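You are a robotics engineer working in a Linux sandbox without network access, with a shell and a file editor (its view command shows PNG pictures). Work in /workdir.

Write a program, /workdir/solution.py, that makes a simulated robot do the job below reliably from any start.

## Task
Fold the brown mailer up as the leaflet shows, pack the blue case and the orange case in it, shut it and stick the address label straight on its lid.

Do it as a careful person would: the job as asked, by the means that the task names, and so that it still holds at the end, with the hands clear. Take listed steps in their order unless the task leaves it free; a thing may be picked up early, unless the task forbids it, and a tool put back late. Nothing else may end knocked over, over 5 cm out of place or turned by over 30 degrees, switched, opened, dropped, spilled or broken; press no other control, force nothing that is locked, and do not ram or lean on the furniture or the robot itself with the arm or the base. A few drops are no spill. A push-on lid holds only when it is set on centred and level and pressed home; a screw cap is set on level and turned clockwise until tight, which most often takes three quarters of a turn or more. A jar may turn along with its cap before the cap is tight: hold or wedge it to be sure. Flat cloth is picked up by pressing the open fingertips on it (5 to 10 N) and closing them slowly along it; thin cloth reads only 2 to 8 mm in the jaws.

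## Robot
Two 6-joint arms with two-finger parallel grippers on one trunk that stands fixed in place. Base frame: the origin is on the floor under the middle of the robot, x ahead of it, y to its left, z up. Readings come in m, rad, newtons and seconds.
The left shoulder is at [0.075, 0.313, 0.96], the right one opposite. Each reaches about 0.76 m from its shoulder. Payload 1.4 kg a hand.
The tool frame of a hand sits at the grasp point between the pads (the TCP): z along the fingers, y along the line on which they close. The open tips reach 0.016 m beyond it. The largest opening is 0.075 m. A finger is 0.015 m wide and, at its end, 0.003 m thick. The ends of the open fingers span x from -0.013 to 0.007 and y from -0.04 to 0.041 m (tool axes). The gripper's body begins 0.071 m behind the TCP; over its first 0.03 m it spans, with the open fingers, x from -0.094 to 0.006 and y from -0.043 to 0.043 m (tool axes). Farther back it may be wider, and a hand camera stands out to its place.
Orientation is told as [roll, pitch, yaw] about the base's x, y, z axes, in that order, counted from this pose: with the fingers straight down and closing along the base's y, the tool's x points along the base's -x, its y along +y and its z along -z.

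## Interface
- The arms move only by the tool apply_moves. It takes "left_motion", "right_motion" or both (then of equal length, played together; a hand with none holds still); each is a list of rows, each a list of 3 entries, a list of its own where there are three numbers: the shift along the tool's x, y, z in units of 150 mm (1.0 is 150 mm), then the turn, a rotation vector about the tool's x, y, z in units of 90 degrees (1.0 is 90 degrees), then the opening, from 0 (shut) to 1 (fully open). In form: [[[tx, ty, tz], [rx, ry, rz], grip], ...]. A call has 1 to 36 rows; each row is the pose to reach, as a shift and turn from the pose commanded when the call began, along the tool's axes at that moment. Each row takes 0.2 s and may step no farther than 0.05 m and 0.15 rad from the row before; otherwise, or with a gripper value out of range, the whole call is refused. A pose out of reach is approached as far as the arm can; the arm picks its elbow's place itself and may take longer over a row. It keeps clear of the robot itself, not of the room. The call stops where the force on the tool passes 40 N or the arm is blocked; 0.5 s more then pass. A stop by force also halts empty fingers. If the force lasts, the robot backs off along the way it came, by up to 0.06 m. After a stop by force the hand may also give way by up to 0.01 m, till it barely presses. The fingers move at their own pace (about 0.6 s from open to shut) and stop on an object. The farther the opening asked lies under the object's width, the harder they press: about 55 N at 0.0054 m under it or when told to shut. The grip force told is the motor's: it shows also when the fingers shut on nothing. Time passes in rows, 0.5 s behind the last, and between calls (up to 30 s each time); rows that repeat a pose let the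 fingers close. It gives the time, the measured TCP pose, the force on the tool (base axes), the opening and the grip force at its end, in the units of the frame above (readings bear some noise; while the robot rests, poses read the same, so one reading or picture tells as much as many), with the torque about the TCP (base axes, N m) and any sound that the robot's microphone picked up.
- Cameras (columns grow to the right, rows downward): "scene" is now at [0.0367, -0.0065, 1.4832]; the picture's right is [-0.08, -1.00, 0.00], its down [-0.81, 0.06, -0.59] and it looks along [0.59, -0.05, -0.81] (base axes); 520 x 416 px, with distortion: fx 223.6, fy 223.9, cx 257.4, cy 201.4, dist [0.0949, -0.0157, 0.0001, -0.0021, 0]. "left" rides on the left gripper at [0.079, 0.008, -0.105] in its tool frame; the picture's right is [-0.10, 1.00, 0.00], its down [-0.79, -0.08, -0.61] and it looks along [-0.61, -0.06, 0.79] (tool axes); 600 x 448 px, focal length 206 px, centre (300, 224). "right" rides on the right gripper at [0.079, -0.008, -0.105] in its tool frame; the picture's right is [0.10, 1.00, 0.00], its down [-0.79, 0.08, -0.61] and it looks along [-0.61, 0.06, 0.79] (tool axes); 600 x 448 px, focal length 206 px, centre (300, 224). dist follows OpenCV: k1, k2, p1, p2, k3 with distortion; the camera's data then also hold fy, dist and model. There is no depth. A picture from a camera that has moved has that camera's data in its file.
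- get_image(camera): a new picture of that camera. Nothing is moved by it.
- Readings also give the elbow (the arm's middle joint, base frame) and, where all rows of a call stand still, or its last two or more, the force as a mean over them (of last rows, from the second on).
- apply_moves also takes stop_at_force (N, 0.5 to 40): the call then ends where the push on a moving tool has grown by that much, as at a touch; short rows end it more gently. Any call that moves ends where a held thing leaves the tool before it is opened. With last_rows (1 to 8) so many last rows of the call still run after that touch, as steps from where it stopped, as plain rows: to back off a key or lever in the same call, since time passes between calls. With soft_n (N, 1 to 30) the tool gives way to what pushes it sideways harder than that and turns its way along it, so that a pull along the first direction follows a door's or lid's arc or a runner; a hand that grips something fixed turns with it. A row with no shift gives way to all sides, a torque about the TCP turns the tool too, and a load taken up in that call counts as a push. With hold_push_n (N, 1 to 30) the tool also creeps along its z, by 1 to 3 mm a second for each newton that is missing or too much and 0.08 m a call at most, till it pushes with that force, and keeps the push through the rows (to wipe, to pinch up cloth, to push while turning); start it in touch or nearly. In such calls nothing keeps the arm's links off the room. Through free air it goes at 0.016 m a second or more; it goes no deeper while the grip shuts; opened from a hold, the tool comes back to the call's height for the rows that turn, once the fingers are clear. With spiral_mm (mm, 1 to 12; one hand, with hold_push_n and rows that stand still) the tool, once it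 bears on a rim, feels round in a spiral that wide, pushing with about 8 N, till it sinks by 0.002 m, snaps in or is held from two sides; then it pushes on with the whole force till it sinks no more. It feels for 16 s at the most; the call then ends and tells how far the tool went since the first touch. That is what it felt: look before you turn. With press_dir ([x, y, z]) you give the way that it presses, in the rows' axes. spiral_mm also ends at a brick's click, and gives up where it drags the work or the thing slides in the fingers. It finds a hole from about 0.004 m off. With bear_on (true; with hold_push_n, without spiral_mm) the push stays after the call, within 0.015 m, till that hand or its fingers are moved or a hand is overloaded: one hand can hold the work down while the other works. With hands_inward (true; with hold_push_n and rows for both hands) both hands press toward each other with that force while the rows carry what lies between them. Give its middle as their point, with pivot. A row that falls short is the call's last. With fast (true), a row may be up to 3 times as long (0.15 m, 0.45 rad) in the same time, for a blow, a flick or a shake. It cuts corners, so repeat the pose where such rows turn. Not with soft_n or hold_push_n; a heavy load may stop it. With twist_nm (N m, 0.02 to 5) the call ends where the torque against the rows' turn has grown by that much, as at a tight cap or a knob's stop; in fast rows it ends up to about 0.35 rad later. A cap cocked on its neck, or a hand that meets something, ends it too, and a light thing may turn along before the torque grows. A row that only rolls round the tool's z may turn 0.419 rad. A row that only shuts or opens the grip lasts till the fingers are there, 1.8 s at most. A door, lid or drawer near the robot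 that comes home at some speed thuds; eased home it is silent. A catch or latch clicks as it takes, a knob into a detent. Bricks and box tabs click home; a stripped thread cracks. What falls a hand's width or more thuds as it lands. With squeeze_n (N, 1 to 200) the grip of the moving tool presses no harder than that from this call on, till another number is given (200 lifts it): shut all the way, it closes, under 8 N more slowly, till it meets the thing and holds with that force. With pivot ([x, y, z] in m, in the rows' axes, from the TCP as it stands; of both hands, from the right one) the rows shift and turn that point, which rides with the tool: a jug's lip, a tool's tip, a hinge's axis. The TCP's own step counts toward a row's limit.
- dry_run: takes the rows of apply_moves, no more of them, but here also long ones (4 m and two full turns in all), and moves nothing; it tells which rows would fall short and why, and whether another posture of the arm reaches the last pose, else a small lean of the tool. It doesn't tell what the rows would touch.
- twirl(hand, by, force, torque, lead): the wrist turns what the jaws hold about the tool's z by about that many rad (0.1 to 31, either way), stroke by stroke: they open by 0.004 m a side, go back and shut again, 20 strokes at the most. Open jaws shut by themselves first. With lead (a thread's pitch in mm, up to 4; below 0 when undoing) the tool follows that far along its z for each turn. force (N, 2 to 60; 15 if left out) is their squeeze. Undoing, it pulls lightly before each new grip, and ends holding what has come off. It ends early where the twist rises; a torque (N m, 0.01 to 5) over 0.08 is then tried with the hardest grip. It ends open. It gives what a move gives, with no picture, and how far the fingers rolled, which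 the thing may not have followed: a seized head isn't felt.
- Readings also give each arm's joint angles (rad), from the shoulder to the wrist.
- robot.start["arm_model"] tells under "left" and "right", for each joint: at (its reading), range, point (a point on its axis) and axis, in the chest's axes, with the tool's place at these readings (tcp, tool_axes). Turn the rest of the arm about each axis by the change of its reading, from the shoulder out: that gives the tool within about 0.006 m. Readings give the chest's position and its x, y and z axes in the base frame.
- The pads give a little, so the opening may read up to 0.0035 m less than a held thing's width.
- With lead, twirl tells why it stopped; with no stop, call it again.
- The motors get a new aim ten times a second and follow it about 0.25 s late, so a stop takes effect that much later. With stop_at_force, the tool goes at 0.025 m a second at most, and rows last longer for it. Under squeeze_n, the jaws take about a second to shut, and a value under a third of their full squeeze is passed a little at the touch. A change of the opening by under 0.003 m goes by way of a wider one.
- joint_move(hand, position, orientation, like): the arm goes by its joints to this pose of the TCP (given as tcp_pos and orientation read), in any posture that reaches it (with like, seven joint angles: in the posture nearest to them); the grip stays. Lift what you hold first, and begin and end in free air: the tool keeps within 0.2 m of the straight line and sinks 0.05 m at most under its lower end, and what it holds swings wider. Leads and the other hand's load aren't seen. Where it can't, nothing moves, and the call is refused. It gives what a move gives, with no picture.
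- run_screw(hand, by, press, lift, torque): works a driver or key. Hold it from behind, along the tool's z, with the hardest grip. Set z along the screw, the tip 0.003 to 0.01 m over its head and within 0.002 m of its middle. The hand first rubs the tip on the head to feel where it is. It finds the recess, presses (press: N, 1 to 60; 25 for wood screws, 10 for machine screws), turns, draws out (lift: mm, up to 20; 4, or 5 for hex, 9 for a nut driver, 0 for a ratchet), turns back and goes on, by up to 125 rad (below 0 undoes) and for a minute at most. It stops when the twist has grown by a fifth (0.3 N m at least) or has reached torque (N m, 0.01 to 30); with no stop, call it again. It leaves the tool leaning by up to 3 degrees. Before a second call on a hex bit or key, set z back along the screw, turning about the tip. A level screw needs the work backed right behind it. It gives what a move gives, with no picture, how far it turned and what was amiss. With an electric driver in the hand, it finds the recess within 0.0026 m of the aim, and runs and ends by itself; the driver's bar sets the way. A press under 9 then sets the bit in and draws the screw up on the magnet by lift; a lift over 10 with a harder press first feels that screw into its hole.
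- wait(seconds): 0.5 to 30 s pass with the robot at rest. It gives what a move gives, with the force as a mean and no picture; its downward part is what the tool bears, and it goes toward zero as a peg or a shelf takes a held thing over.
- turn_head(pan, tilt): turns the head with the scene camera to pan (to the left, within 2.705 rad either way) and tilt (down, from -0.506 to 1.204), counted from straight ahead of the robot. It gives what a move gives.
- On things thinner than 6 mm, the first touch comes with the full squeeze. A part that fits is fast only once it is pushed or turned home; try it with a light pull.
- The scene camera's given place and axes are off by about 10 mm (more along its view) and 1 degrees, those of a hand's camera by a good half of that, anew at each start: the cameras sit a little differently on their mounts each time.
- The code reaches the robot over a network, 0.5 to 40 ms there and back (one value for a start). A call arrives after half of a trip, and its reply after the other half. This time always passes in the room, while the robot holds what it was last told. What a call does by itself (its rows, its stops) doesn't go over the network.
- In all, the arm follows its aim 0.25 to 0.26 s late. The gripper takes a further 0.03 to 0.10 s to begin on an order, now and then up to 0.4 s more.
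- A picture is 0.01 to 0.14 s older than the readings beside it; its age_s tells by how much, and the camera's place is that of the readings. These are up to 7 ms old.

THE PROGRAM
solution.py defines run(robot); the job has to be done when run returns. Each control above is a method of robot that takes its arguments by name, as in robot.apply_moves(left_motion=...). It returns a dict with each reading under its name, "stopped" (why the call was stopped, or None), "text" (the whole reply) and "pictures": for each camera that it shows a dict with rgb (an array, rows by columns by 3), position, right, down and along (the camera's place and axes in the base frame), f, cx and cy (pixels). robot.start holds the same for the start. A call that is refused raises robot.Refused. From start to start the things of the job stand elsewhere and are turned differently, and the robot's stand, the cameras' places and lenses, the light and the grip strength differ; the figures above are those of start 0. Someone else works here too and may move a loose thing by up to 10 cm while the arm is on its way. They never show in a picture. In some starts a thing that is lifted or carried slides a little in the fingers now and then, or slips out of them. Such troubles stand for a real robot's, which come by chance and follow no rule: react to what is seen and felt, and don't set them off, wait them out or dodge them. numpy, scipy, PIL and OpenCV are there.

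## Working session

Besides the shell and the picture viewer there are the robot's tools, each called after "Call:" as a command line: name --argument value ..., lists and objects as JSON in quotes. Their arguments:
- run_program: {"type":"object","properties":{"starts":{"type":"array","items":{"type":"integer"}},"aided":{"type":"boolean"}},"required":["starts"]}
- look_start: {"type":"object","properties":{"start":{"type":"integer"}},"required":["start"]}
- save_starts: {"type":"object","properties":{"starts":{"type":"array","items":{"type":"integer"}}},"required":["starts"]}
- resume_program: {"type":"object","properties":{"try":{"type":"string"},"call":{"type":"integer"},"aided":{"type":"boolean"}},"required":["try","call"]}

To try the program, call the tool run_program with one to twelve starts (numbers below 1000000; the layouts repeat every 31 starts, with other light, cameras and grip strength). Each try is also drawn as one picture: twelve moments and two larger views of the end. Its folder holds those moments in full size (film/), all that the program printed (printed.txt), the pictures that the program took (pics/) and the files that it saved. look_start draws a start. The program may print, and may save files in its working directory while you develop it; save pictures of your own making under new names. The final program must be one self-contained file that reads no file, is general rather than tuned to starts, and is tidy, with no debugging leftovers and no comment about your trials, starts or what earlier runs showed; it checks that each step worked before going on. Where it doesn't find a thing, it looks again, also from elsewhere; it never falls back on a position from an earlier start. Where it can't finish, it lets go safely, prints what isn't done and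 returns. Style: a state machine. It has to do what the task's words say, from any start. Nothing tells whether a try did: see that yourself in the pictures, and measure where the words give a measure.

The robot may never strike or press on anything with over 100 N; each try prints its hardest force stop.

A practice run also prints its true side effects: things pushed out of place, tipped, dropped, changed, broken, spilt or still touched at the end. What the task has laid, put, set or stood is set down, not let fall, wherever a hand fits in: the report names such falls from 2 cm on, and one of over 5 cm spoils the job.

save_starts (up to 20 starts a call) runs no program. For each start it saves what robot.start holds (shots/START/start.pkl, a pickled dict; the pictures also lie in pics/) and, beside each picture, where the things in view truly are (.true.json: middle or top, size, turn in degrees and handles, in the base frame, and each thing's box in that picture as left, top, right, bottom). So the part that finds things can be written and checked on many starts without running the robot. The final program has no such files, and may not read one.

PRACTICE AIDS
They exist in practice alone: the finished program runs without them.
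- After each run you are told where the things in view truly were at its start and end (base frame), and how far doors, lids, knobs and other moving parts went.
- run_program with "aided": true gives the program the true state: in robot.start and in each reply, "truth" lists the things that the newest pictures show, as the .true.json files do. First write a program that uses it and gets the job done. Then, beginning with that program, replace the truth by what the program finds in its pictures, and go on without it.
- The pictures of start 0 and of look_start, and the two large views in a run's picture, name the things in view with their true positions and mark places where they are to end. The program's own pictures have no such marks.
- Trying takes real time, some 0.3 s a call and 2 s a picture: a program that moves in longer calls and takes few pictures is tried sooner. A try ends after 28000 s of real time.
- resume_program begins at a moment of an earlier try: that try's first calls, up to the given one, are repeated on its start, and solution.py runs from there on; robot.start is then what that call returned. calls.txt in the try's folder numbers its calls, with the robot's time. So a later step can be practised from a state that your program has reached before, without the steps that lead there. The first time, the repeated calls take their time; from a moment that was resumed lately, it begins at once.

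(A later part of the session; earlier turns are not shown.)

```bash
cd /workdir; sed -n '1,/def hold_flap/p' src/j_job.py
```

```text
# ---------------------------------------------------------------- the job, as a state machine

# For each state that sorts things out after a failure, the states that it serves.
REVIEWS = {
    "look_round": (),
    "review_blank": ("clear_cases", "slide_blank", "pinch_side", "take_front"),
    "review_front": ("raise_floor", "crease_back", "stand_front"),
    "review_side": ("fold_ears", "lift_side", "roll_side", "seat_side", "swap_hands"),
    "review_box": ("place_box", "pack", "fold_wings", "bend_flap", "tuck_lid", "press_lid", "check_lid", "open_lid"),
    "review_label": ("take_label", "stick_label", "smooth_label")}
TRIES = 4
PARTS = ("left side", "right side", "blue case", "orange case", "lid", "label")


class Job(Skills):
    """Each state is a method that does one step, checks it and names the next state."""

    def __init__(self, robot):
        super().__init__(robot)
        self.grasp = FRONT_GRASP
        self.side = "left"
        self.presses = 0
        self.done, self.visits = set(), Counter()

    def work(self, state="look_round"):
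        failures = Counter()
        while state:
            dev_state(self, state)  #DEV
            self.visits[state] += 1
            try:
                state = getattr(self, state)()
            except (Trouble, self.robot.Refused) as trouble:
                dev_trouble(self, trouble)  #DEV
                failures[state, self.side] += 0.5 if isinstance(trouble, (Slipped, Moved)) else 1
                if failures[state, self.side] >= TRIES:
                    return self.give_up(trouble)
                state = next(review for review, states in REVIEWS.items() if state in (review, *states))

    def give_up(self, trouble):
        for _ in range(2):
            with suppress(Trouble, self.robot.Refused):
                self.clear_hands()
        note("GAVE UP")  #DEV
        print("Stopped, as %s. Not done: %s." % (trouble, ", ".join(part for part in PARTS if part not in self.done)))

    # ------------------------------------------------------------ getting ready

    def look_round(self):
        self.take(self.robot.turn_head(pan=0.0, tilt=1.0))
        self.park("right", "left")
        view = self.look()
        fit = self.find_blank(view, LOOSE)
        self.mailer = fit.thing
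        if self.sight_blank(view) is None:
            raise Trouble("the flat mailer isn't to be seen")
        self.survey(view)
        self.calibrate()
        for name in CASES:
            self.spot_case(name)
        self.park()
        self.survey(self.look())
        x, y, yaw = STATIONS["closing"][0]
        self.choose_label_hold([Mailer(x=x, y=y, yaw=yaw + turn) for turn in (-10, 0, 10)])
        for name in STATIONS:
            self.choose_station(name, but=CASES)
        return "clear_cases"

    def clear_cases(self):
        """Take the cases out of the room that the folding needs."""
        self.measure()
        for name in CASES:
            self.spot_case(name)
        balls = self.work_balls()
        for name in sorted(CASES, key=lambda name: self.cases[name]["x"]):
            room = (self.cases[name].distance(balls[:, :3]) - balls[:, 3]).min()
            if room < 0.012:
                self.move_case(name, balls, room)
        self.park()
        for name in CASES:
            self.spot_case(name)
        return "slide_blank"

    def slide_blank(self):
        self.measure()
        for _ in range(9):
            if apart(self.mailer, self.stations["scoop"]) < 0.014:
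                return "pinch_side"
            self.slide_stroke(self.slide_path()[1])
        raise Trouble("the blank doesn't slide to its place")

    def review_blank(self):
        self.clear_hands()
        self.mailer = Mailer(x=self.mailer["x"], y=self.mailer["y"], yaw=self.mailer["yaw"])
        return "clear_cases"

    # ------------------------------------------------------------ front and back wall

    def touch_end(self, m, tilt, grip):
        """Run the left hand's outer fingertip along the table up to the end of the left side. Gives the blank as it is felt there."""
        def way(r, **more):
            return end_way(m, 0, r, tilt, grip, **more)

        self.run("left", way(125, above=8), way(124, above=2), way(124, down=4), step=0.007, ramp=2)
        self.run("left", way(115, inward=4, down=4), step=0.007, ramp=1.5, rest=1)
        miss = m.own(self["left"].tip(finger_toward(way(0).R, -EZ))) + [FLOOR_X + 114, 0, 0]
        dev_side('touch %s' % miss)  #DEV
        x, y, z = m.at(np.clip(miss[0], -6, 6), 0, np.clip(miss[2], -4, 4))
        return m.but(x=x, y=y, z=z - TABLE)

    def scoop_side(self, m):
        """Curl the end up by the friction of a pad on its edge, till it stays off the table; then slide the pad under it and pinch."""
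        for tilt, lifts in ((10, (2, 10)), (14, (2, 10, 20, 31))):
            felt = self.touch_end(m, tilt, 0.55)
            self.run("left", end_way(felt, 0, 115, tilt, 0.55, inward=4), end_way(felt, 2, 115, tilt, 0.55, inward=4), step=0.005, ramp=1.5)
            self.run("left", *[end_way(felt, lift, 114, tilt, 0.55, inward=3.5, up=0.5) for lift in lifts[1:]], step=0.009, rest=len(lifts) // 2)
            dev_side('up')  #DEV
            self.run("left", end_way(felt, lifts[-1] / 3, 115, tilt, 0.55, inward=1.5), end_way(felt, lifts[-1] / 3, 127, tilt, 0.55), step=0.012)
            dev_side('off')  #DEV
        self.run("left", end_way(felt, 0, 125, 25, 0.36, above=4), end_way(felt, 0, 123, 25, 0.36, down=2), end_way(felt, 0, 114, 25, 0.36, inward=2.5, down=2), step=0.007, ramp=1.5)
        dev_side('in')  #DEV
        self.run("left", end_way(felt, 5, 112, 35, 0.36, inward=2.5), end_way(felt, 9, 106, 50, 0.36, inward=2.5), end_way(felt, 12, 96, 62, 0.3, inward=2.5, up=0.3), step=0.007, rest=1)
        dev_side('under')  #DEV
        R = self["left"].goal.R
        finger = finger_toward(R, -EZ)
        tip = self["left"].tip(finger)
        self.run("left", at_tip(tip, R, 0.3, finger, m.way(1, 0, 0.5)), at_tip(tip, R, 0.04, finger, 0.5 * EZ))
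        return self.shut("left")

    def pinch_side(self):
        """Work a finger under the end of the left side, which is limp enough for that, while the right hand holds the blank."""
        m = self.mailer
        point = m.at(40, -10, 3)
        R = self.best_axes("right", [(m, point + EZ * 0.001, end_way(m, 0, 123, 10, 0.6))], ("floor", "table"), m.R @ heading(-20, 62, 0, -1), (0, 15, 28, 40))
        self.go("left", end_way(m, 0, 123, 10, 0.6, above=25))
        self.go("right", at_tip(point + EZ * 0.025, R))
        m = self.confirm()
        self.press_on(at_tip(m.at(40, -10, 3), R), "right", 14)
        for _ in range(4):
            if self.scoop_side(m):
                break
            self.run("left", end_way(m, 12, 130, 50, 0.55), end_way(m, 6, 125, 10, 0.55), step=0.02)
        else:
            raise Trouble("the left hand doesn't get under the blank")
        self.lift_off("right")
        return "take_front"

    def take_front(self):
        """Lift the blank by its left side, and hand its front wall to the right hand."""
        self.park("right")
        self.mailer = hanging(self.stations["handover"])
        start, end = self["left"].goal, lifted_way(self.mailer)
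        self.run("left", start.but(EZ * 0.03), start.toward(end, 0.25).but(EZ * 0.02), end, step=0.02)
        self.wait(1)
        sway = {"x": 0.012, "y": 0.012, "yaw": 5, "roll": 5, "pitch": 5, "back": 2, "left outer": 6, "left inner": 8}
        self.go("right", front_way(self.measure(sway).but(front=4), FRONT_GRASP).back(0.055, 0.9))
        way = front_way(self.measure(sway).but(front=4), FRONT_GRASP)
        self.run("right", way.back(0.04, 0.9), way.but(grip=0.9), step=0.015)
        self.run("right", way.but(grip=0.16), rest=1)
        if not self.shut("right"):
            raise Trouble("the right hand missed the front wall")
        self.let_go("left", 0.6, 0.05)
        return "raise_floor"

    def measure_grasp(self, free):
        """See the mailer, and with it where the right hand holds the front wall."""
        R, t = self.measure(free).frames["front"]
        (x, y, _), fingers = (self["right"].tip() - t) @ R * 1000, self["right"].pose[1][:, 2] @ R
        self.grasp = x, -FLOOR_Y - y, np.degrees(np.arctan2(-fingers[0], fingers[1]))
        note("grasp", np.array(self.grasp))  #DEV

    def hold_front(self, *steps, **options):
        """Take the front wall through (mailer, push) pairs."""
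        self.run("right", *[front_way(m, self.grasp, push) for m, push in steps], **options)
        self.mailer = steps[-1][0]

    def raise_floor(self):
        """Stand the floor up about the back crease, while the left hand holds the back wall down."""
        self.hold_front((self.stations["raising"].but(plate=20, front=8, z=0.008), (0, 0)), step=0.015)
        self.mailer = self.stations["raising"].but(propped=1, pitch=-16, back=7, front=9)
        self.measure_grasp({"pitch": 4, "roll": 3, "front": 4, "back": 4})
        m = self.stations["raising"].but(plate=20, front=8)
        point = m.at(-25, 80, 3)
        scenes = [(m.but(plate=a), point + EZ * 0.001, front_way(m.but(plate=a), self.grasp)) for a in (20, 82)]
        R = self.best_axes("left", scenes, ("back", "lid", "table"), m.R @ aim(lean(15, 126), rot_z(200 * DEG)[:, 0]), (0, 15, 28, 40))
        self.go("left", at_tip(point + EZ * 0.04, R))
        self.run_both({"left": at_tip(point + EZ * 0.014, R), "right": front_way(m, self.grasp)}, step=0.012)
        self.press_on(at_tip(point, R), "left", 16)
        self.mailer = m.but(plate=22, front=5)
        self.measure_grasp({"plate": 3, "front": 4, "lid": 3})
        m = self.mailer.but(front=3, lid=0)
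        for plate in (35, 60, 82):
            c, s = np.cos(plate * DEG), np.sin(plate * DEG)
            self.hold_front((m.but(plate=plate), (2 * s + plate / 20 * c, 2 * c - plate / 20 * s)), step=0.015)
        self.lift_off("left", 0.02)
        self.done.add("floor")
        self.park("left")
        return "crease_back"

    def crease_back(self):
        """Turn the blank to where the right hand can bend the back crease right over, and then to where its sides are folded."""
        m, there = self.mailer.but(yaw=wrap(self.mailer["yaw"], 360), front=2), self.stations["creasing"]
        self.hold_front((m.but(plate=76, z=0.005), (0, 0)), *[(spun(m, there, t).but(plate=76 + 10 * t, z=0.008), (0, 0)) for t in np.linspace(0, 1, 7)])
        for plate, push in ((88, (0, -2)), (95, (1.5, -6)), (108, (1, -6)), (120, (0, -6)), (132, (-1, -5)), (143, (-1.5, -4))):
            self.hold_front((there.but(plate=plate), push), step=0.012)
        self.hold_front((there.but(plate=151), (-1.5, -4)))
        self.wait(20)
        self.done.add("back")
        self.hold_front((there.but(plate=120), (0, -3)), (there.but(plate=100, z=0.008), (0, 0)))
        m = self.stations["left"]
        self.hold_front(*[(swung_back(there, m, t), (0, 0)) for t in np.linspace(0, 1, 6)])
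        return "stand_front"

    def stand_front(self):
        """Lay the floor on the table, which leaves the back wall standing, and fold the front wall up."""
        m = self.mailer.but({name: self.stations["left"][name] for name in ("x", "y", "z", "yaw", "roll", "pitch", "plate", "back")})
        self.hold_front((m.but(plate=36, front=4, z=0.004), (0, 0)), (m.but(plate=20, front=24), (0, -2)),
                        (m.but(front=52), (0, -3)), (m.but(front=75), (0, -4)), (m.but(front=88), (0, -5)), step=0.015)
        self.fold(back=78, front=87)
        self.measure_grasp({"back": 8, "lid": 3, "front": 3})
        return "fold_ears"

    def review_front(self):
        """Take the front wall again if it was lost and stands off the table."""
        self.withdraw("left")
        if not self["right"].holds:
            self.withdraw("right")
            self.fold(z=0, roll=0, pitch=0, propped=0)
            stances = [{"plate": 0, "back": 0}] + [{"plate": a * on_lid, "back": a * (1 - on_lid)} for a in (25, 50, 75) for on_lid in (0, 1)]
            m = self.measure({"plate": 8, "back": 8, "front": 10}, [stances, [{"front": a} for a in (0, 30, 55)]])
            way = front_way(m, FRONT_GRASP)
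            if way.tip[2] < TABLE + 0.012:
                return "review_blank"
            self.go("right", way.back(0.05, 0.5))
            self.run("right", way.but(grip=0.5), step=0.015)
            if not self.shut("right"):
                raise Trouble("the right hand missed the front wall")
            self.grasp = FRONT_GRASP
        return "stand_front" if "back" in self.done else "crease_back" if "floor" in self.done else "raise_floor"

    # ------------------------------------------------------------ the sides

    def fold_ears(self):
        """Fold in the two ears of a side, while the other hand presses the box onto the table."""
        hand, s = self.side, -SIDE[self.side]
        self.run(OTHER[hand], self[OTHER[hand]].goal.but(push=-12 * EZ), ramp=4)
        for wall, k, spot in (("back", 1, (35, 17)), ("front", -1, (31, 27))):
            ear = "%s %s ear" % (hand, wall)
            if ear not in self.done:
                usual = aim(lean(40, 90 - 90 * s - 25 * k * s), -s * EX)
                self.overbend(hand, ear, (s * (EAR_X + spot[0]), k * (FLOOR_Y + spot[1])), 158, 40 / spot[0], usual,
                              (20, 30, 40, 50, 60), [self.mailer.but(back=92)] * (wall == "back"))
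                self.done.add(ear)
        self.measure({"back": 5, "lid": 3})
        return "lift_side"

    def lift_side(self):
        """Tip the box with the other hand, so that a fingertip gets under a side that lies flat, and set it down again."""
        m, hand, other = self.mailer, self.side, OTHER[self.side]
        self.clicked = False
        self.go(hand, side_way(m, hand, 0, 0, 60, r=76, y=-20, off=0, above=20))
        hold = self.ease(other)

        def tipped(share):
            if hand == "left":
                return hold.but(EZ * 0.04 * share)
            return turned(hold, m.at(-85, 0, 0), m.way(0, -12 * DEG * share, 0)).but(push=-3 * EZ)

        self.run(other, tipped(1), step=0.02)
        self.run(hand, side_way(m, hand, 0, 0, 60, r=36, y=-20, off=0, above=13), step=0.015)
        lifts = [side_way(m, hand, 20, 0, 60, y=-16, press=1), side_way(m, hand, 25, 0, 59, press=1.3), side_way(m, hand, 30, 0, 56, press=1.3)]
        self.run_both({hand: lifts, other: [tipped(0.5), hold, hold.but(push=-14 * EZ)]}, step=0.012, ramp=5)
        self.fold(side_folds(hand, 30, 0))
        m = self.measure({"back": 4, hand + " outer": 10, hand + " inner": 8})
        if m[hand + " outer"] < 9:
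            raise Trouble("the fingertip didn't get under the %s side" % hand)
        self.run(hand, side_way(m, hand, 50, 0, 42, press=1.2), step=0.012)
        if hand == "left":
            self.stand_side(rest=3)
            self.run(hand, side_way(m, hand, 60, 0, 30), side_way(m, hand, 35, 0, 50), side_way(m, hand, 35, 0, 50, r=80), step=0.015)
            self.fold(side_folds(hand, 50, 0))
            self.nudge_back()
            self.meet_side()
        return "roll_side"

    def stand_side(self, **options):
        m, hand = self.mailer, self.side
        self.run(hand, side_way(m, hand, 70, 0, 25, press=1.3), side_way(m, hand, 90, 5, 10, press=1.5), step=0.012, **options)

    def meet_side(self):
        """Bring a fingertip to the outside of a side that stands off the table."""
        m, hand = self.mailer, self.side
        outer, rolled = m[hand + " outer"], m[hand + " top"] + m[hand + " inner"]
        if rolled > 45:
            self.go(hand, side_way(m, hand, outer, rolled, 0, r=42, off=25, grip=0.6))
            self.run(hand, side_way(m, hand, outer, rolled, 0, r=42, off=0, grip=0.6, pull=(-1, -2)), step=0.012)
            self.run(hand, roll_way(m, hand, rolled - 10, 42, 2, (-2, -2.5)), step=0.012)
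        else:
            self.go(hand, side_way(m, hand, outer - 15, 0, 50, r=80))
            self.run(hand, side_way(m, hand, outer - 15, 0, 50))
            self.run(hand, side_way(m, hand, 50, 0, 42, press=1.2), step=0.012)

    def nudge_back(self):
        """Push the back wall upright by the lid's left wing; it has sagged since it was creased."""
        m = self.mailer
        states = [m.but(back=angle) for angle in (m["back"] - 10, m["back"], 86, 100)]
        spots = [state.on("left wing", -104, 160, -6) for state in states]
        scenes = [(max(state, m, key=lambda m: m["back"]), point, None) for state, (point, _) in zip(states, spots)]
        R = self.best_axes("left", scenes, ("left wing",), m.R @ aim(lean(45, 170), -EY), (20, 30, 40, 50, 60, 72))
        ways = [at_tip(point, R, push=Q[:, 2] * force) for (point, Q), force in zip(spots, (0, 0.2, 0.5, 0.8))]
        self.go("left", ways[0])
        self.run("left", *ways[1:], step=0.015, rest=2)
        self.run("left", ways[2].back(0), ways[1].back(0), ways[1].toward(ways[0], 0.5).back(0), step=0.015)
        self.fold(back=85)

    def roll_side(self):
        """Roll the inner wall of a side over the ears and down into the box."""
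        m, hand = self.mailer, self.side
        begun = m[hand + " top"] + m[hand + " inner"]
        if begun <= 45:
            self.stand_side()
            self.run(hand, side_way(m, hand, 92, 30, 5, r=36, off=4, press=2), step=0.012)
        for rolled, r, outside, pull in ((60, 34, 4, (-2, -2)), (80, 34, 18, (-1.5, -3)), (95, 34, 16, (-1.5, -3.5)),
                                         (112, 34, 12, (-1.5, -4)), (128, 35, 2, (-1, -4)), (150, 39, 2, (0, -2)), (162, 44, 2, (0, -1))):
            if begun <= 45:
                self.run(hand, roll_way(m, hand, rolled, r, outside, pull), step=0.012)
            elif rolled > begun - 10:
                self.run(hand, roll_way(m, hand, rolled, max(r, 42), 2, pull), step=0.012)
        self.fold(side_done(hand))
        return "seat_side"

    def seat_side(self):
        """Squeeze a rolled side lightly and stroke it downward, till the tab of its inner wall clicks into the floor."""
        hand = self.side
        way = side_grip(self.mailer, hand).but(EZ * 0.003)
        for squeeze, lift in ((20, 0), (35, 0.002), (50, 0.004)):
            self.run(hand, way.but(EZ * lift), rest=6, squeeze_n=squeeze, step=0.005)
            width = self[hand].gap
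            note('grip', self.reply[hand + '_grip_force'])  #DEV
            if width < 0.0105:
                break
            self.run(hand, way.but(EZ * lift, width / OPENING + 0.12), rest=1)
        if not 0.005 < width < 0.014 or self.lag(hand) > 0.025:
            raise Trouble("the %s side didn't roll over" % hand)
        for _ in range(7):
            light = way.but(EZ * 0.004, width / OPENING)
            self.run(hand, way.but(grip=0.18), way.but(EZ * 0.007, 0.18), light, rest=3, squeeze_n=200)
            before = self[hand].tip()[2]
            self.move({hand: [light.but(push=-14 * EZ), light.but(-EZ * 0.014, push=-14 * EZ)]}, ramp=4, step=0.003, rest=2)
            slid = before - self[hand].tip()[2] > 0.007
            self.run(hand, light.but(-EZ * 0.011), ramp=8)
            self.run(hand, way.but(-EZ * 0.007, 0.18), rest=1)
            if self.clicked and slid:
                break
            width += -0.0003 if slid else 0.0005
        self.run(hand, way.but(grip=0.18), step=0.005)
        if not self.clicked:
            raise Trouble("the tab of the %s side didn't click home" % hand)
        self.done.add(hand + " side")
        return "swap_hands" if hand == "left" else "place_box"

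    def swap_hands(self):
        """Hold the box by its finished side, and carry it to where the right hand has room."""
        if not self.shut("left", 50, side_grip(self.mailer, "left"), (5, 16)):
            raise Trouble("the left hand didn't get hold of the side wall")
        self.side = "right"
        if not self.parked("right"):
            self.let_go("right", 0.25, 0.07)
            self.go("right", PARK["right"].but([0.05, 0.12, 0]))
        self.fold(front=83)
        self.carry_box(self.stations["right"])
        self.measure({"back": 3, "lid": 3})
        return "fold_ears"

    def review_side(self):
        """See how far a side has got, and take hold of the box again if it was lost."""
        hand, holder = self.side, OTHER[self.side]
        self.withdraw(hand)
        if self[holder].holds:
            self.ease(holder)
        else:
            self.withdraw(holder)
        stages = [side_folds(hand, *folds) for folds in ((3, 0), (30, 0), (50, 0), (52, 60), (60, 110), (90, 180))]
        m = self.measure({"back": 6, "lid": 3, hand + " outer": 8, hand + " inner": 12}, [stages])
        if not self[holder].holds and hand + " side" not in self.done and hand == "left":
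            return "review_front"
        if not self[holder].holds or hand + " side" in self.done:
            self.take_side()
            return "swap_hands"
        if hand + " front ear" not in self.done or m[hand + " outer"] < 25:
            return "fold_ears"
        self.clicked = m[hand + " top"] + m[hand + " inner"] > 150  # it stays rolled by itself only with its tab in
        if self.clicked:
            self.go(hand, side_grip(m, hand, 0.5).back(0.075))
            self.run(hand, side_grip(m, hand, 0.5).but(EZ * 0.003), step=0.015)
            return "seat_side"
        if hand == "left" and m["back"] < 82:
            self.nudge_back()
        self.meet_side()
        return "roll_side"

    # ------------------------------------------------------------ packing and closing

    def place_box(self):
        """Carry the box to where it is packed and shut."""
        if not self.parked("right"):
            self.let_go("right", 0.4, 0.08)
            self.park("right")
        self.fold(BOXED)
        self.choose_station("closing", but=[name for name in CASES if name + " case" in self.done])
        self.carry_box(self.stations["closing"])
        self.let_go("left", 0.45, 0.08)
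        return "pack"

    def pack(self):
        """Lay the cases side by side into the box."""
        for _ in range(6):
            self.park()
            self.measure({"back": 3, "lid": 3})
            view = self.look()
            inside = {name: self.case_in_box(name, view) for name in CASES}
            self.done -= {name + " case" for name in CASES}
            self.done |= {name + " case" for name in CASES if inside[name] is not None}
            outside = [name for name in CASES if inside[name] is None]
            if not outside:
                return "fold_wings"
            for name in outside:
                self.spot_case(name)
            name = max(outside, key=lambda name: self.case_hold(name, self.cases[name], [PACKING_LEAN])[2])
            room = self.case_hold(name, self.cases[name], [PACKING_LEAN])[2]
            if room < 0.002:
                rim = rim_points(self.mailer)
                self.move_case(name, np.c_[rim, np.full(len(rim), 0.02)], room)
            taken = [x for x in inside.values() if x is not None]
            self.pack_case(name, -30 * np.sign(taken[0]) if taken else 30)
        raise Trouble("the cases don't stay in the box")

    def hold_flap(self, hand, x):
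```

```bash
cd /workdir; sed -n '/def review_box/,$p' src/j_job.py; cat src/b_rig.py; cat dev/hooks.py dev/tuck.py
```

```text
    def review_box(self):
        """See how the box stands, and fetch it if it has been moved to where the hands have no room."""
        self.clear_hands()
        if self.visits["tuck_lid"]:
            self.measure({"back": 3, "lid": 6, "flap": 12}, [[{"lid": angle} for angle in (0, 20, 40, 55, 90)]])
            return "check_lid"
        m = self.measure({"back": 3, "lid": 6, "flap": 12})
        if apart(m, self.stations["closing"]) > 0.025 and self.station_room("closing", m) < 0.002:
            self.take_side()
            return "place_box"
        return "fold_wings" if self.done >= {name + " case" for name in CASES} else "pack"

    # ------------------------------------------------------------ the label

    def take_label(self):
        """Pinch the end of the label that stands out from the feeder, and peel it off upward."""
        self.find_label(self.look())
        self.choose_label_hold([self.mailer])

        def way(y, z, grip):
            return label_way(self.label, self.label_hold, (0, y, z), grip, self.label_rise)

        self.go("right", way(-62, 13, 0.5))
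        fit = Fit(self.label, [self.look("right")], {"x": 0.004, "y": 0.004, "yaw": 3}, "bright")
        note("label", self.label, fit); compare(self)  #DEV
        if fit.share > 0.7 and apart(fit.thing, self.label) < 0.015:
            self.set_label(fit.thing)
        else:
            before = self.label
            self.find_label(self.look())
            if apart(before, self.label) > 0.01:
                raise Moved("the label has been moved")
        rise = self.label_rise * DEG
        self.run("right", way(-24, 1, 0.5), step=0.01)
        self.shut("right", 20, way(-11 - 13 * np.cos(rise), 13 * np.sin(rise), 0))
        self.run("right", *[way(y, z, 0) for y, z in ((-22, 15), (-20, 25), (-14, 45), (-10, 75))], step=0.005)
        return "stick_label"

    def sight_label(self):
        """Hold the label over the lid and look at both. Gives the box as the right hand has to take it to be, for the label to land right."""
        m = self.measure()
        self.go("right", label_way(m, self.label_hold, (LABEL_X, LABEL_PINCH, 110), 0, 30))
        x, y, z = m.at(LABEL_X, LABEL_PINCH + 24 * np.cos(30 * DEG), 110 - 24 * np.sin(30 * DEG))
        usual = Label(x=x, y=y, z=z - TABLE, yaw=m["yaw"], pitch=-30)
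        view = self.peer("left", usual.middle, usual.middle + m.way(-0.07, 0.01, 0.19))
        m = self.measure(view=view)
        rough, _ = search(view, usual, view.evidence("bright"), range(-24, 25, 6), (x - 0.025, x + 0.025), (y - 0.025, y + 0.025), z - TABLE, 0.002)
        fit = Fit(rough, [view], {"x": 0.003, "y": 0.003, "z": 0.003, "yaw": 4, "pitch": 4}, "paper")
        note("held label", usual, fit, TRUTH.get("address label"))  #DEV
        if fit.count < 15 or fit.share < 0.5:
            raise Trouble("the right hand doesn't hold the label")
        turn = fit.thing["yaw"] - usual["yaw"]
        pinch = m.at(LABEL_X, LABEL_PINCH, 0) + usual.at(0, -24, 0) - fit.thing.at(0, -24, 0)
        return m.placed((LABEL_X, LABEL_PINCH), pinch, m["yaw"] - turn)

    def stick_label(self):
        """Lay the label on the lid, hold it there with the left hand, let it go and smooth it down."""
        aimed = self.sight_label()
        m = self.mailer

        def way(y, z, rise=25, grip=0.0, down=0):
            return label_way(aimed, self.label_hold, (LABEL_X, LABEL_PINCH + y, z), grip, rise, down)

        def wipe(y, z, down=0):
            return wipe_way(m, LABEL_X, y, z, down)

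        self.run("right", way(0, 110, 30), way(0, 95, 30), way(-1, 87, 30), step=0.006)
        self.run("right", way(-5, 76, 27), way(-6, 67), way(-6, 62, down=1), step=0.004, rest=1)
        self.go("left", wipe(23, 85), margin=0.008)
        self.run("left", wipe(23, 64), wipe(23, 58, 2), wipe(23, 58, 6), step=0.006, rest=1)
        self.run("right", way(-6, 67, grip=0.16), rest=1, squeeze_n=200)
        self.run("right", way(-27, 68, grip=0.16), way(-38, 80, grip=0.16), step=0.004)
        self.park("right")
        self.run("left", wipe(-2, 58, 6), wipe(-28, 58, 6), step=0.006)
        self.lift_off("left", 0.05)
        self.park()
        return "smooth_label"

    def smooth_label(self):
        """See that the label lies on the lid, and press its corners on."""
        m = self.measure()
        view = self.peer("left", m.at(0, 0, 58), m.at(-70, -10, 250))
        m = self.measure(view=view)
        x, y, z = m.at(LABEL_X, 0, 58)
        rough, filled = search(view, Label(x=x, y=y, z=z - TABLE, yaw=m["yaw"]), view.evidence("bright"), range(-40, 41, 8),
                               (x - 0.035, x + 0.035), (y - 0.05, y + 0.05), z - TABLE, 0.002)
        fit = Fit(rough, [view], {"x": 0.003, "y": 0.003, "yaw": 4}, "paper")
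        note("stuck label %.2f" % filled, fit, m.own(fit.thing.middle), fit.thing["yaw"] - m["yaw"]); dev_label()  #DEV
        if filled < 0.4 or fit.share < 0.6:
            raise Trouble("the label doesn't lie on the lid")
        corners = [m.own(fit.thing.at(x, y, 0))[:2] for x, y in ((-15, 24), (15, 24), (15, -24), (-15, -24))]
        self.go("left", wipe_way(m, *corners[0], 85), margin=0.008)
        for x, y in corners:
            self.run("left", *[wipe_way(m, x, y, z, down) for z, down in ((72, 0), (62, 0), (58, 2), (58, 6))], step=0.008, rest=1)
            self.run("left", wipe_way(m, x, y, 58), wipe_way(m, x, y, 72), step=0.008, ramp=3)
        self.lift_off("left")
        self.park()
        dev_label()  #DEV
        self.done.add("label")
        return "check_lid"

    def review_label(self):
        """See whether the label is still on its feeder, in the right hand or on the lid."""
        self.withdraw("left")
        if not self.parked("right"):
            self.lift_off("right", 0.04)
            self.go("right", PARK["right"].but(grip=self["right"].goal.grip))
        with suppress(Trouble):
            self.find_label(self.look())
            return "take_label"
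        return "smooth_label" if self["right"].goal.grip else "stick_label"


# ---------------------------------------------------------------- moving the arms

OPENING = 0.075
TIP = 0.016
STIFFNESS = np.array([80.0, 80.0, 80.0, 11.0, 10.0, 10.0])
FRICTION_LAG = np.array([3.0, 7.5, 6.0, 4.5, 4.5, 4.5]) * 1e-3
USUAL_OFFSETS, USUAL_SHIFT = np.array([0, -0.03, 0.01, 0, 0, 0]), np.array([0.004, 0, -0.001])


class Trouble(Exception):
    """A step could not be done."""


class Slipped(Trouble):
    """A held thing has left the jaws."""


class Way:
    """A waypoint: true tool position and axes, the opening, and the force that the fingertips are to exert."""

    def __init__(self, p, R, grip, push=(0, 0, 0)):
        self.p, self.R, self.grip, self.push = np.array(p, float), R, grip, np.array(push, float)

    @property
    def tip(self):
        return self.p + self.R[:, 2] * TIP

    def back(self, distance, grip=None):
        """The waypoint drawn back along the fingers, with no push."""
        return self.but(-self.R[:, 2] * distance, grip, (0, 0, 0))

    def but(self, shift=(0, 0, 0), grip=None, push=None):
        return Way(self.p + shift, self.R, self.grip if grip is None else grip, self.push if push is None else push)

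    def toward(self, other, t):
        return Way(self.p + (other.p - self.p) * t, self.R @ rot(rotvec(self.R.T @ other.R) * t),
                   self.grip + (other.grip - self.grip) * t, self.push + (other.push - self.push) * t)


def at_tip(point, R, grip=0.0, finger=0, push=(0, 0, 0)):
    """The waypoint that puts the end of a finger (+1, -1; 0 for their middle) at a point."""
    return Way(point - R @ [0, finger * grip * OPENING / 2, TIP], R, grip, push)


def in_steps(last, goals, step, turn, ramp=1.0):
    """Rows (a waypoint for each hand) that lead through others with no more than a given shift, turn and change of force."""
    rows = []
    for goal in goals:
        n = max(max(np.linalg.norm(way.p - last[h].p) / step, np.linalg.norm(rotvec(last[h].R.T @ way.R)) / turn,
                    np.linalg.norm(way.push - last[h].push) / ramp) for h, way in goal.items())
        n = max(1, int(np.ceil(n - 1e-6)))
        rows += [{h: last[h].toward(way, k / n) for h, way in goal.items()} for k in range(1, n + 1)]
        last = goal
    return rows


class Arm:
    """One arm: what it was last told, how its readings map to where it truly is, and the width of what it holds."""

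    def __init__(self, hand, reply):
        self.hand = hand
        self.offsets, self.shift = USUAL_OFFSETS, USUAL_SHIFT
        self.mount_p, self.mount_R = np.zeros(3), np.eye(3)
        self.trend = np.zeros(6)
        self.holds, self.taken_at, self.load = 0.0, None, None
        self.update(reply)
        self.resync(self.gap / OPENING)

    def update(self, reply):
        h = self.hand
        self.read = (np.array(reply[h + "_tcp_pos"], float),
                     Rotation.from_euler("xyz", reply[h + "_orientation"]).as_matrix() @ DOWN)
        self.force = np.array(reply[h + "_wrist_force"], float)
        self.gap, self.squeeze = float(reply[h + "_finger_gap"]), float(reply[h + "_grip_force"])

    def resync(self, grip):
        self.told = self.read
        self.goal = Way(*self.pose, min(grip, 1.0))
        self.last_q = joints_for(self.hand, *self.read)

    @property
    def pose(self):
        p, R = chain(self.hand, sagged(self.hand, joints_for(self.hand, *self.read)) + self.offsets)[:2]
        return p + self.shift, R

    @property
    def now(self):
        return Way(*self.pose, min(self.gap / OPENING, 1.0))

    def tip(self, finger=0):
        p, R = self.pose
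        return p + R @ [0, finger * self.gap / 2, TIP]

    def stiffness(self, way):
        """The force that each metre of lag at the fingertips stands for."""
        p, R, points, axes = chain(self.hand, joints_for(self.hand, way.p, way.R))
        levers = np.cross(axes, way.tip - points)
        return np.linalg.inv(levers.T @ (levers / STIFFNESS[:, None]))

    def joint_margin(self, way):
        """How far the arm is from the end of its joints' range at a waypoint, both as it is read and in truth.
        A quarter metre of reach counts as a radian."""
        (read, read_reach), (true, true_reach) = (solve_joints(self.hand, way.p - shift, way.R) for shift in (self.shift, 0))
        q = np.array([read - self.offsets, true])
        return min(np.delete(q - Q_LOW, 2, 1).min(), (Q_HIGH - q).min(), 4 * read_reach, 4 * true_reach)

    def aims(self, way):
        """The joint angles to ask for at a waypoint, allowing for the joints' offsets and softness."""
        q = joints_for(self.hand, way.p - self.shift, way.R)
        p, R, points, axes = chain(self.hand, q)
        torque = np.sum(axes * np.cross(p + R[:, 2] * TIP - points, way.push), 1)
        return 2 * q - sagged(self.hand, q) - self.offsets + torque / STIFFNESS

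    def order(self, way):
        """The pose to command next for a waypoint, allowing for the joints' friction too."""
        if self.joint_margin(way) < -0.06:
            raise Trouble("a pose is out of the %s arm's reach" % self.hand)
        q = self.aims(way)
        self.trend = np.clip(self.trend + (q - self.last_q) / FRICTION_LAG, -1, 1)
        self.last_q = q
        return chain(self.hand, np.clip(q + self.trend * FRICTION_LAG, Q_LOW + 0.01, Q_HIGH - 0.01))[:2]


class Rig:
    """Both arms and the cameras."""

    def __init__(self, robot):
        self.robot = robot
        self.reply = robot.start
        self.clicked = False
        self.arms = {h: Arm(h, robot.start) for h in HANDS}

    def __getitem__(self, hand):
        return self.arms[hand]

    def take(self, reply):
        self.reply = reply
        self.clicked |= "heard: click" in reply["text"]
        for arm in self.arms.values():
            arm.update(reply)
        dev_reply(self, reply)  #DEV

    def wait(self, seconds):
        self.take(self.robot.wait(seconds=seconds))

    def move(self, paths, step=0.035, turn=0.11, ramp=2.0, rest=0, **options):
        """Lead one or both hands through waypoints, in step with each other. Tells whether they got there."""
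        paths = {h: path if isinstance(path, list) else [path] for h, path in paths.items()}
        goals = [{h: path[min(i, len(path) - 1)] for h, path in paths.items()} for i in range(max(map(len, paths.values())))]
        ways = in_steps({h: self[h].goal for h in paths}, goals, step, turn, ramp)
        rows = [{h: Way(*self[h].order(way[h]), way[h].grip) for h in paths} for way in ways + ways[-1:] * rest]
        while rows:
            rows = in_steps({h: Way(*self[h].told, self[h].goal.grip) for h in rows[0]}, rows, 0.049, 0.148)
            played = self._play(rows[:36], options)
            if not played:
                dev_moved(self, paths, False)  #DEV
                return False
            if self.reply["stopped"]:
                held = {h: Way(*arm.order(arm.goal), arm.goal.grip) for h, arm in self.arms.items() if h not in paths}
                rows, played = [held | row for row in rows], played - 1
            rows = rows[played:]
        dev_moved(self, paths, True)  #DEV
        for h in paths:
            self[h].goal = goals[-1][h]
        return True

    def _play(self, rows, options):
        """Play up to 36 rows. Tells how many of them were begun, or 0 if it is no use going on."""
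        motion = {}
        for h in rows[0]:
            p, R = self[h].told
            motion[h + "_motion"] = [[(R.T @ (row[h].p - p) / 0.15).tolist(), (rotvec(R.T @ row[h].R) / (np.pi / 2)).tolist(),
                                      float(np.clip(row[h].grip, 0, 1))] for row in rows]
        self.take(self.robot.apply_moves(**motion, **options))
        text = self.reply["text"]
        stop = re.search(r"stopped in row (\d+)", text)
        short = re.search(r"\(row (\d+): [^;]*; short by ([\d.]+) m and ([\d.]+) rad", text)
        if not self.reply["stopped"] and not short:
            for h, row in rows[-1].items():
                self[h].told = row.p, row.R
            return len(rows)
        last = int((stop or short)[1]) if stop or short else len(rows)
        for h, row in rows[last - 1].items():
            self[h].resync(row.grip)
        if not self.reply["stopped"]:
            return last if float(short[2]) < 0.02 and float(short[3]) < 0.12 else 0
        for arm in self.arms.values():
            arm.told = arm.read
        loose = re.search(r"\((\w+) hand\): the held thing left the tool", text)
        return last if loose and self[loose[1]].gap >= 0.25 * self[loose[1]].holds else 0


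# ---- development hooks
import pickle, time, os, traceback
np.set_printoptions(precision=1, suppress=True, linewidth=250)
LOG = open('log.txt', 'a')
TRUTH, CLOCK, VIEWS = {}, [0.0], []
def true_state(name):
    t = TRUTH.get(name)
    return t and dict(x=t['centre'][0], y=t['centre'][1], yaw=t['yaw'])
def true_folds():
    return {n[13:].replace('wall top','top').replace(' wall','').replace('lid wing','wing').replace('tuck ',''): t['now'] for n, t in TRUTH.items() if 'now' in t and 'mailer' in n}
short = lambda n: ''.join(w[0] for w in n.split()) if ' ' in n else n
def show(a):
    if isinstance(a, Fit): return '%s n%d/%.2f' % (show(a.thing), a.count, a.share) + ' sd ' + ' '.join('%.1f' % (v * (1000 if k in 'xyz' else 1)) for k, v in a.spread.items())
    if isinstance(a, Thing): return '<' + ' '.join('%s %.0f' % (short(k), v * (1000 if k in ('x', 'y', 'z') else 1)) for k, v in a.state.items() if not isinstance(a, Mailer) or k in ('x', 'y', 'z', 'yaw', 'roll', 'pitch', 'plate', 'front', 'back', 'lid', 'flap')) + '>'
    if isinstance(a, float): return '%.3f' % a
    return str(a).replace('array', '').replace('\n', '')
def note(*a): print('%4.0f' % CLOCK[0], *map(show, a), file=LOG, flush=True)
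def dev_truth(reply):
    if 'truth' in reply: TRUTH.update({t['name']: t for t in reply['truth']})
SEEN = {}
def dev_folds(force=False):
    out = []
    for k, v in sorted(true_folds().items()):
        if abs(v - SEEN.get(k, 0)) > (1.5 if k == 'back' else 2.5) or (force and abs(v) > 3): SEEN[k] = v; out.append('%s %.0f' % (short(k), v))
    return ' '.join(out)
def dev_off(m):
    t = TRUTH.get('brown mailer')
    if not t or not m: return ''
    R, c = m.frames['floor']; d = (np.array(t['centre']) - (c + R[:, 2] * .0012)) @ rot_z(m['yaw'] * DEG) * 1000
    return 'm %.0f %.0f %.0f' % tuple(d) + (' %.0fd' % wrap(t['yaw'] - m['yaw'], 360) if t['tilt'] < 60 else '') + (' t%d' % t['tilt'] if t['tilt'] else '')
LAST = {}
def dev_reply(rig, reply):
    CLOCK[0] = reply.get('time', CLOCK[0]); dev_truth(reply); LAST['n'] = LAST.get('n', 0) + 1
    for l in reply['text'].split('\n'):
        if l and (':' not in l or any(k in l for k in ('reach', 'sound', 'heard', 'click', 'stop'))) and 'so far' not in l: note('   >>', l[:200])
def dev_moved(rig, paths, ok):
    names = [f.name for f in traceback.extract_stack() if f.name not in ('run', 'run_both', 'move', 'dev_moved', 'work', '<module>', '<lambda>')]
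    m = getattr(rig, 'mailer', None); folds = dev_folds()
    if m and rig.bench:
        for h in paths:
            near = {k: round(v * 1000) for k, v in Space(rig[h], rig.obstacles()).gaps(rig[h].now).items() if v < 0.004 and k in rig.obstacles() and not (k in CASES and 'case' in ' '.join(names))}
            if near and not (names[-1] in ('take_label', 'shut') and h == 'right' and 'take_label' in names): note('  NEAR', names[-1], h, near)
    if not m or ('go' in names and not folds and ok) or 'calibrate' in names: return
    o = ['  .' + names[-1][:10]]
    for h in paths:
        a = rig[h]; Z = rot_z(m['yaw'] * DEG); w = paths[h][-1]
        o.append('%s(%.0f %.0f %.0f) lag(%.0f %.0f %.0f) g%.1f' % (h[0], *((a.tip() - m.middle * [1, 1, 0] - EZ * TABLE) @ Z * 1000), *((a.tip() - w.tip) @ Z * 1000), a.gap * 1000))
    note(*o, folds, '|', dev_off(m))
def dev_fit(cell, fit, free, views=()):
    if views: dev_save('fit_%d' % views[0].number, dict(state=fit.thing.state, views=[v.number for v in views], free=free, start=cell.mailer.state))
    T = true_folds(); m = fit.thing
    note('  fit n%d/%.2f' % (fit.count, fit.share), dev_off(m), *['%s %.0f(%s)' % (short(k), m[k] * (1000 if k in 'xyz' else 1), '%.0f' % T[k] if k in T else '') for k in free or {} if k not in ('x', 'y', 'yaw')])
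STOP = []
class Halt(Exception): pass
CALLS = [0]
class Counted:
    def __init__(s, robot): s._r = robot
    def __getattr__(s, name):
        f = getattr(s._r, name)
        if name in ('start', 'Refused'): return f
        def call(**k):
            CALLS[0] += 1; r = f(**k); CLOCK[0] = r.get('time', CLOCK[0]); return r
        return call
def dev_state(cell, state):
    note('STATE', state, '#%d' % CALLS[0], 'at', cell.mailer, dev_folds(True), 'cpu %.0f' % time.process_time())
    dev_save('at_%s' % state + ('-%d' % CALLS[0]) * os.path.exists('at_%s.pkl' % state), freeze(cell.__dict__) | {'_time': CLOCK[0], '_call': CALLS[0]})
    if state in STOP: raise Halt()
def dev_run(robot, stop=(), state=None, before=None, pkl=None):
    import glob
    STOP.extend(stop); dev_truth(robot.start); robot = Counted(robot); t = robot.start.get('time', 0)
    if t > 0:
        for path in [pkl] if pkl else sorted(glob.glob('/workdir/runs/*/at_*.pkl'), key=os.path.getmtime, reverse=True):
            d = pickle.load(open(path, 'rb'))
            if pkl or abs(d['_time'] - t) < 0.16 and (not state or 'at_%s' % state in path): break
        else: note('NO STATE FOR', t); return
        job = object.__new__(Job); job.__dict__.update(getattr(Job, 'dev_defaults', {})); job.__dict__.update(thaw(d)); job.robot, job.reply = robot, robot.start; job.visits = Counter(job.visits)
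        state = state or os.path.basename(path)[3:-4].split('-')[0]; CALLS[0] = d.get('_call', 0); CLOCK[0] = t; note('resumed', path)
        if pkl:
            job.take(robot.start)
            for a in job.arms.values(): a.resync(a.gap / OPENING); a.holds = 0.0
    else: job = Job(robot)
    try:
        if before: state = before(job) or state
        job.work(*[state] * bool(state)); note('DONE', dev_folds(True))
    except Halt: note('HALT')
    except Exception as e: note('FAIL', repr(e)[:150], [(f.name, f.lineno) for f in traceback.extract_tb(e.__traceback__)][2:], dev_folds(True))
    return job
def dev_side(tag):
    T = true_folds(); a, b, c = (T.get('left ' + k, 0) for k in ('outer', 'top', 'inner'))
    note('  side', tag, '%.1f %.1f %.1f' % (a, b, c), 'end %.1f' % (55.2 * np.sin(a * DEG) + 6.5 * np.sin((a + b) * DEG) + 53.3 * np.sin((a + b + c) * DEG)))
def dev_view(cell, camera, view, reply):
    dev_truth(reply)
    if 'truth' in reply or True:
        v = dict(view.__dict__); v['rgb'] = cv2.imencode('.png', np.uint8(np.clip(view.rgb + .5, 0, 255)))[1]; v['open'] = cv2.imencode('.png', np.uint8(view.open))[1]
        n = len(VIEWS); VIEWS.append(camera); view.number = n
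        with open('views.pkl', 'ab') as f: pickle.dump(dict(n=n, t=CLOCK[0], camera=camera, view=v, belief=cell.mailer and cell.mailer.state, truth=dict(TRUTH)), f)
def dev_save(name, data): pickle.dump(data, open(name + '.pkl', 'wb'))
def freeze(o):
    if isinstance(o, Thing): return ('thing', type(o).__name__, o.state)
    if isinstance(o, (Way, Arm, Bench)): return ('object', type(o).__name__, freeze(o.__dict__))
    if isinstance(o, dict): return {k: freeze(v) for k, v in o.items() if k not in ('robot', 'reply')}
    if isinstance(o, list): return [freeze(v) for v in o]
    return o
def thaw(o):
    if isinstance(o, tuple) and o and isinstance(o[0], str) and o[0] == 'thing': return globals()[o[1]](**o[2])
    if isinstance(o, tuple) and o and isinstance(o[0], str) and o[0] == 'object':
        x = object.__new__(globals()[o[1]]); x.__dict__.update(thaw(o[2])); return x
    if isinstance(o, dict): return {k: thaw(v) for k, v in o.items()}
    if isinstance(o, list): return [thaw(v) for v in o]
    return o
def dev_keep(cell, name):
    dev_save(name, freeze(cell.__dict__)); note('kept', name, cell.reply['time'])
def compare(cell, tag=''):
    o = [tag]
    for name, t in (('brown mailer', cell.mailer), ('blue case', cell.cases.get('blue')), ('orange case', cell.cases.get('orange')), ('address label', cell.label)):
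        s = true_state(name)
        if s and t: o.append('%s %.0f %.0f %.1f' % (name[:4], (t['x'] - s['x']) * 1e3, (t['y'] - s['y']) * 1e3, wrap(t['yaw'] - s['yaw'], 180)))
    note('belief-truth', *o)
def dev_trouble(job, e):
    note('TROUBLE', repr(e)[:150], [(f.name, f.lineno) for f in traceback.extract_tb(e.__traceback__)][1:], dev_folds(True))
def dev_label():
    l, m = TRUTH.get('address label'), TRUTH.get('brown mailer')
    if l and m: note('true label', (np.array(l['centre']) - m['centre']) @ rot_z(m['yaw'] * DEG) * 1000, 'turn', wrap(l['yaw'] - m['yaw'], 180), 'tilt', l['tilt'], l['foot_top_z'])
Job.dev_defaults = dict(presses=0, clicked=False, visits=Counter())
import sys,glob,re
for d in sorted(glob.glob('/workdir/runs/%s_start*'%sys.argv[1])):
    st={}; out=[]
    for l in open(d+'/log.txt'):
        body=l.split('>')[-1] if 'STATE' in l else l.split('|')[0]
        if 'STATE' in l or ' .' in l[:9]:
            for k,v in re.findall(r'\b(flap|lid|back|lw|rw) (-?\d+)',body): st[k]=int(v)
        if 'STATE tuck_lid' in l: out.append('\n   w%d/%d'%(st['lw'],st['rw'])); n=0
        if '.tuck_lid' in l:
            n+=1
            if 4<=n<=12: out.append('%d:%d%s'%(st.get('lid',0)+st['back']-83,st['flap'],'' if n!=5 else '(g%s)'%re.search(r' g([\d.]+)',l)[1]))
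            if n==12: out.append(l.split('|')[1].strip())
    print(d[-7:],' '.join(out).strip())
```

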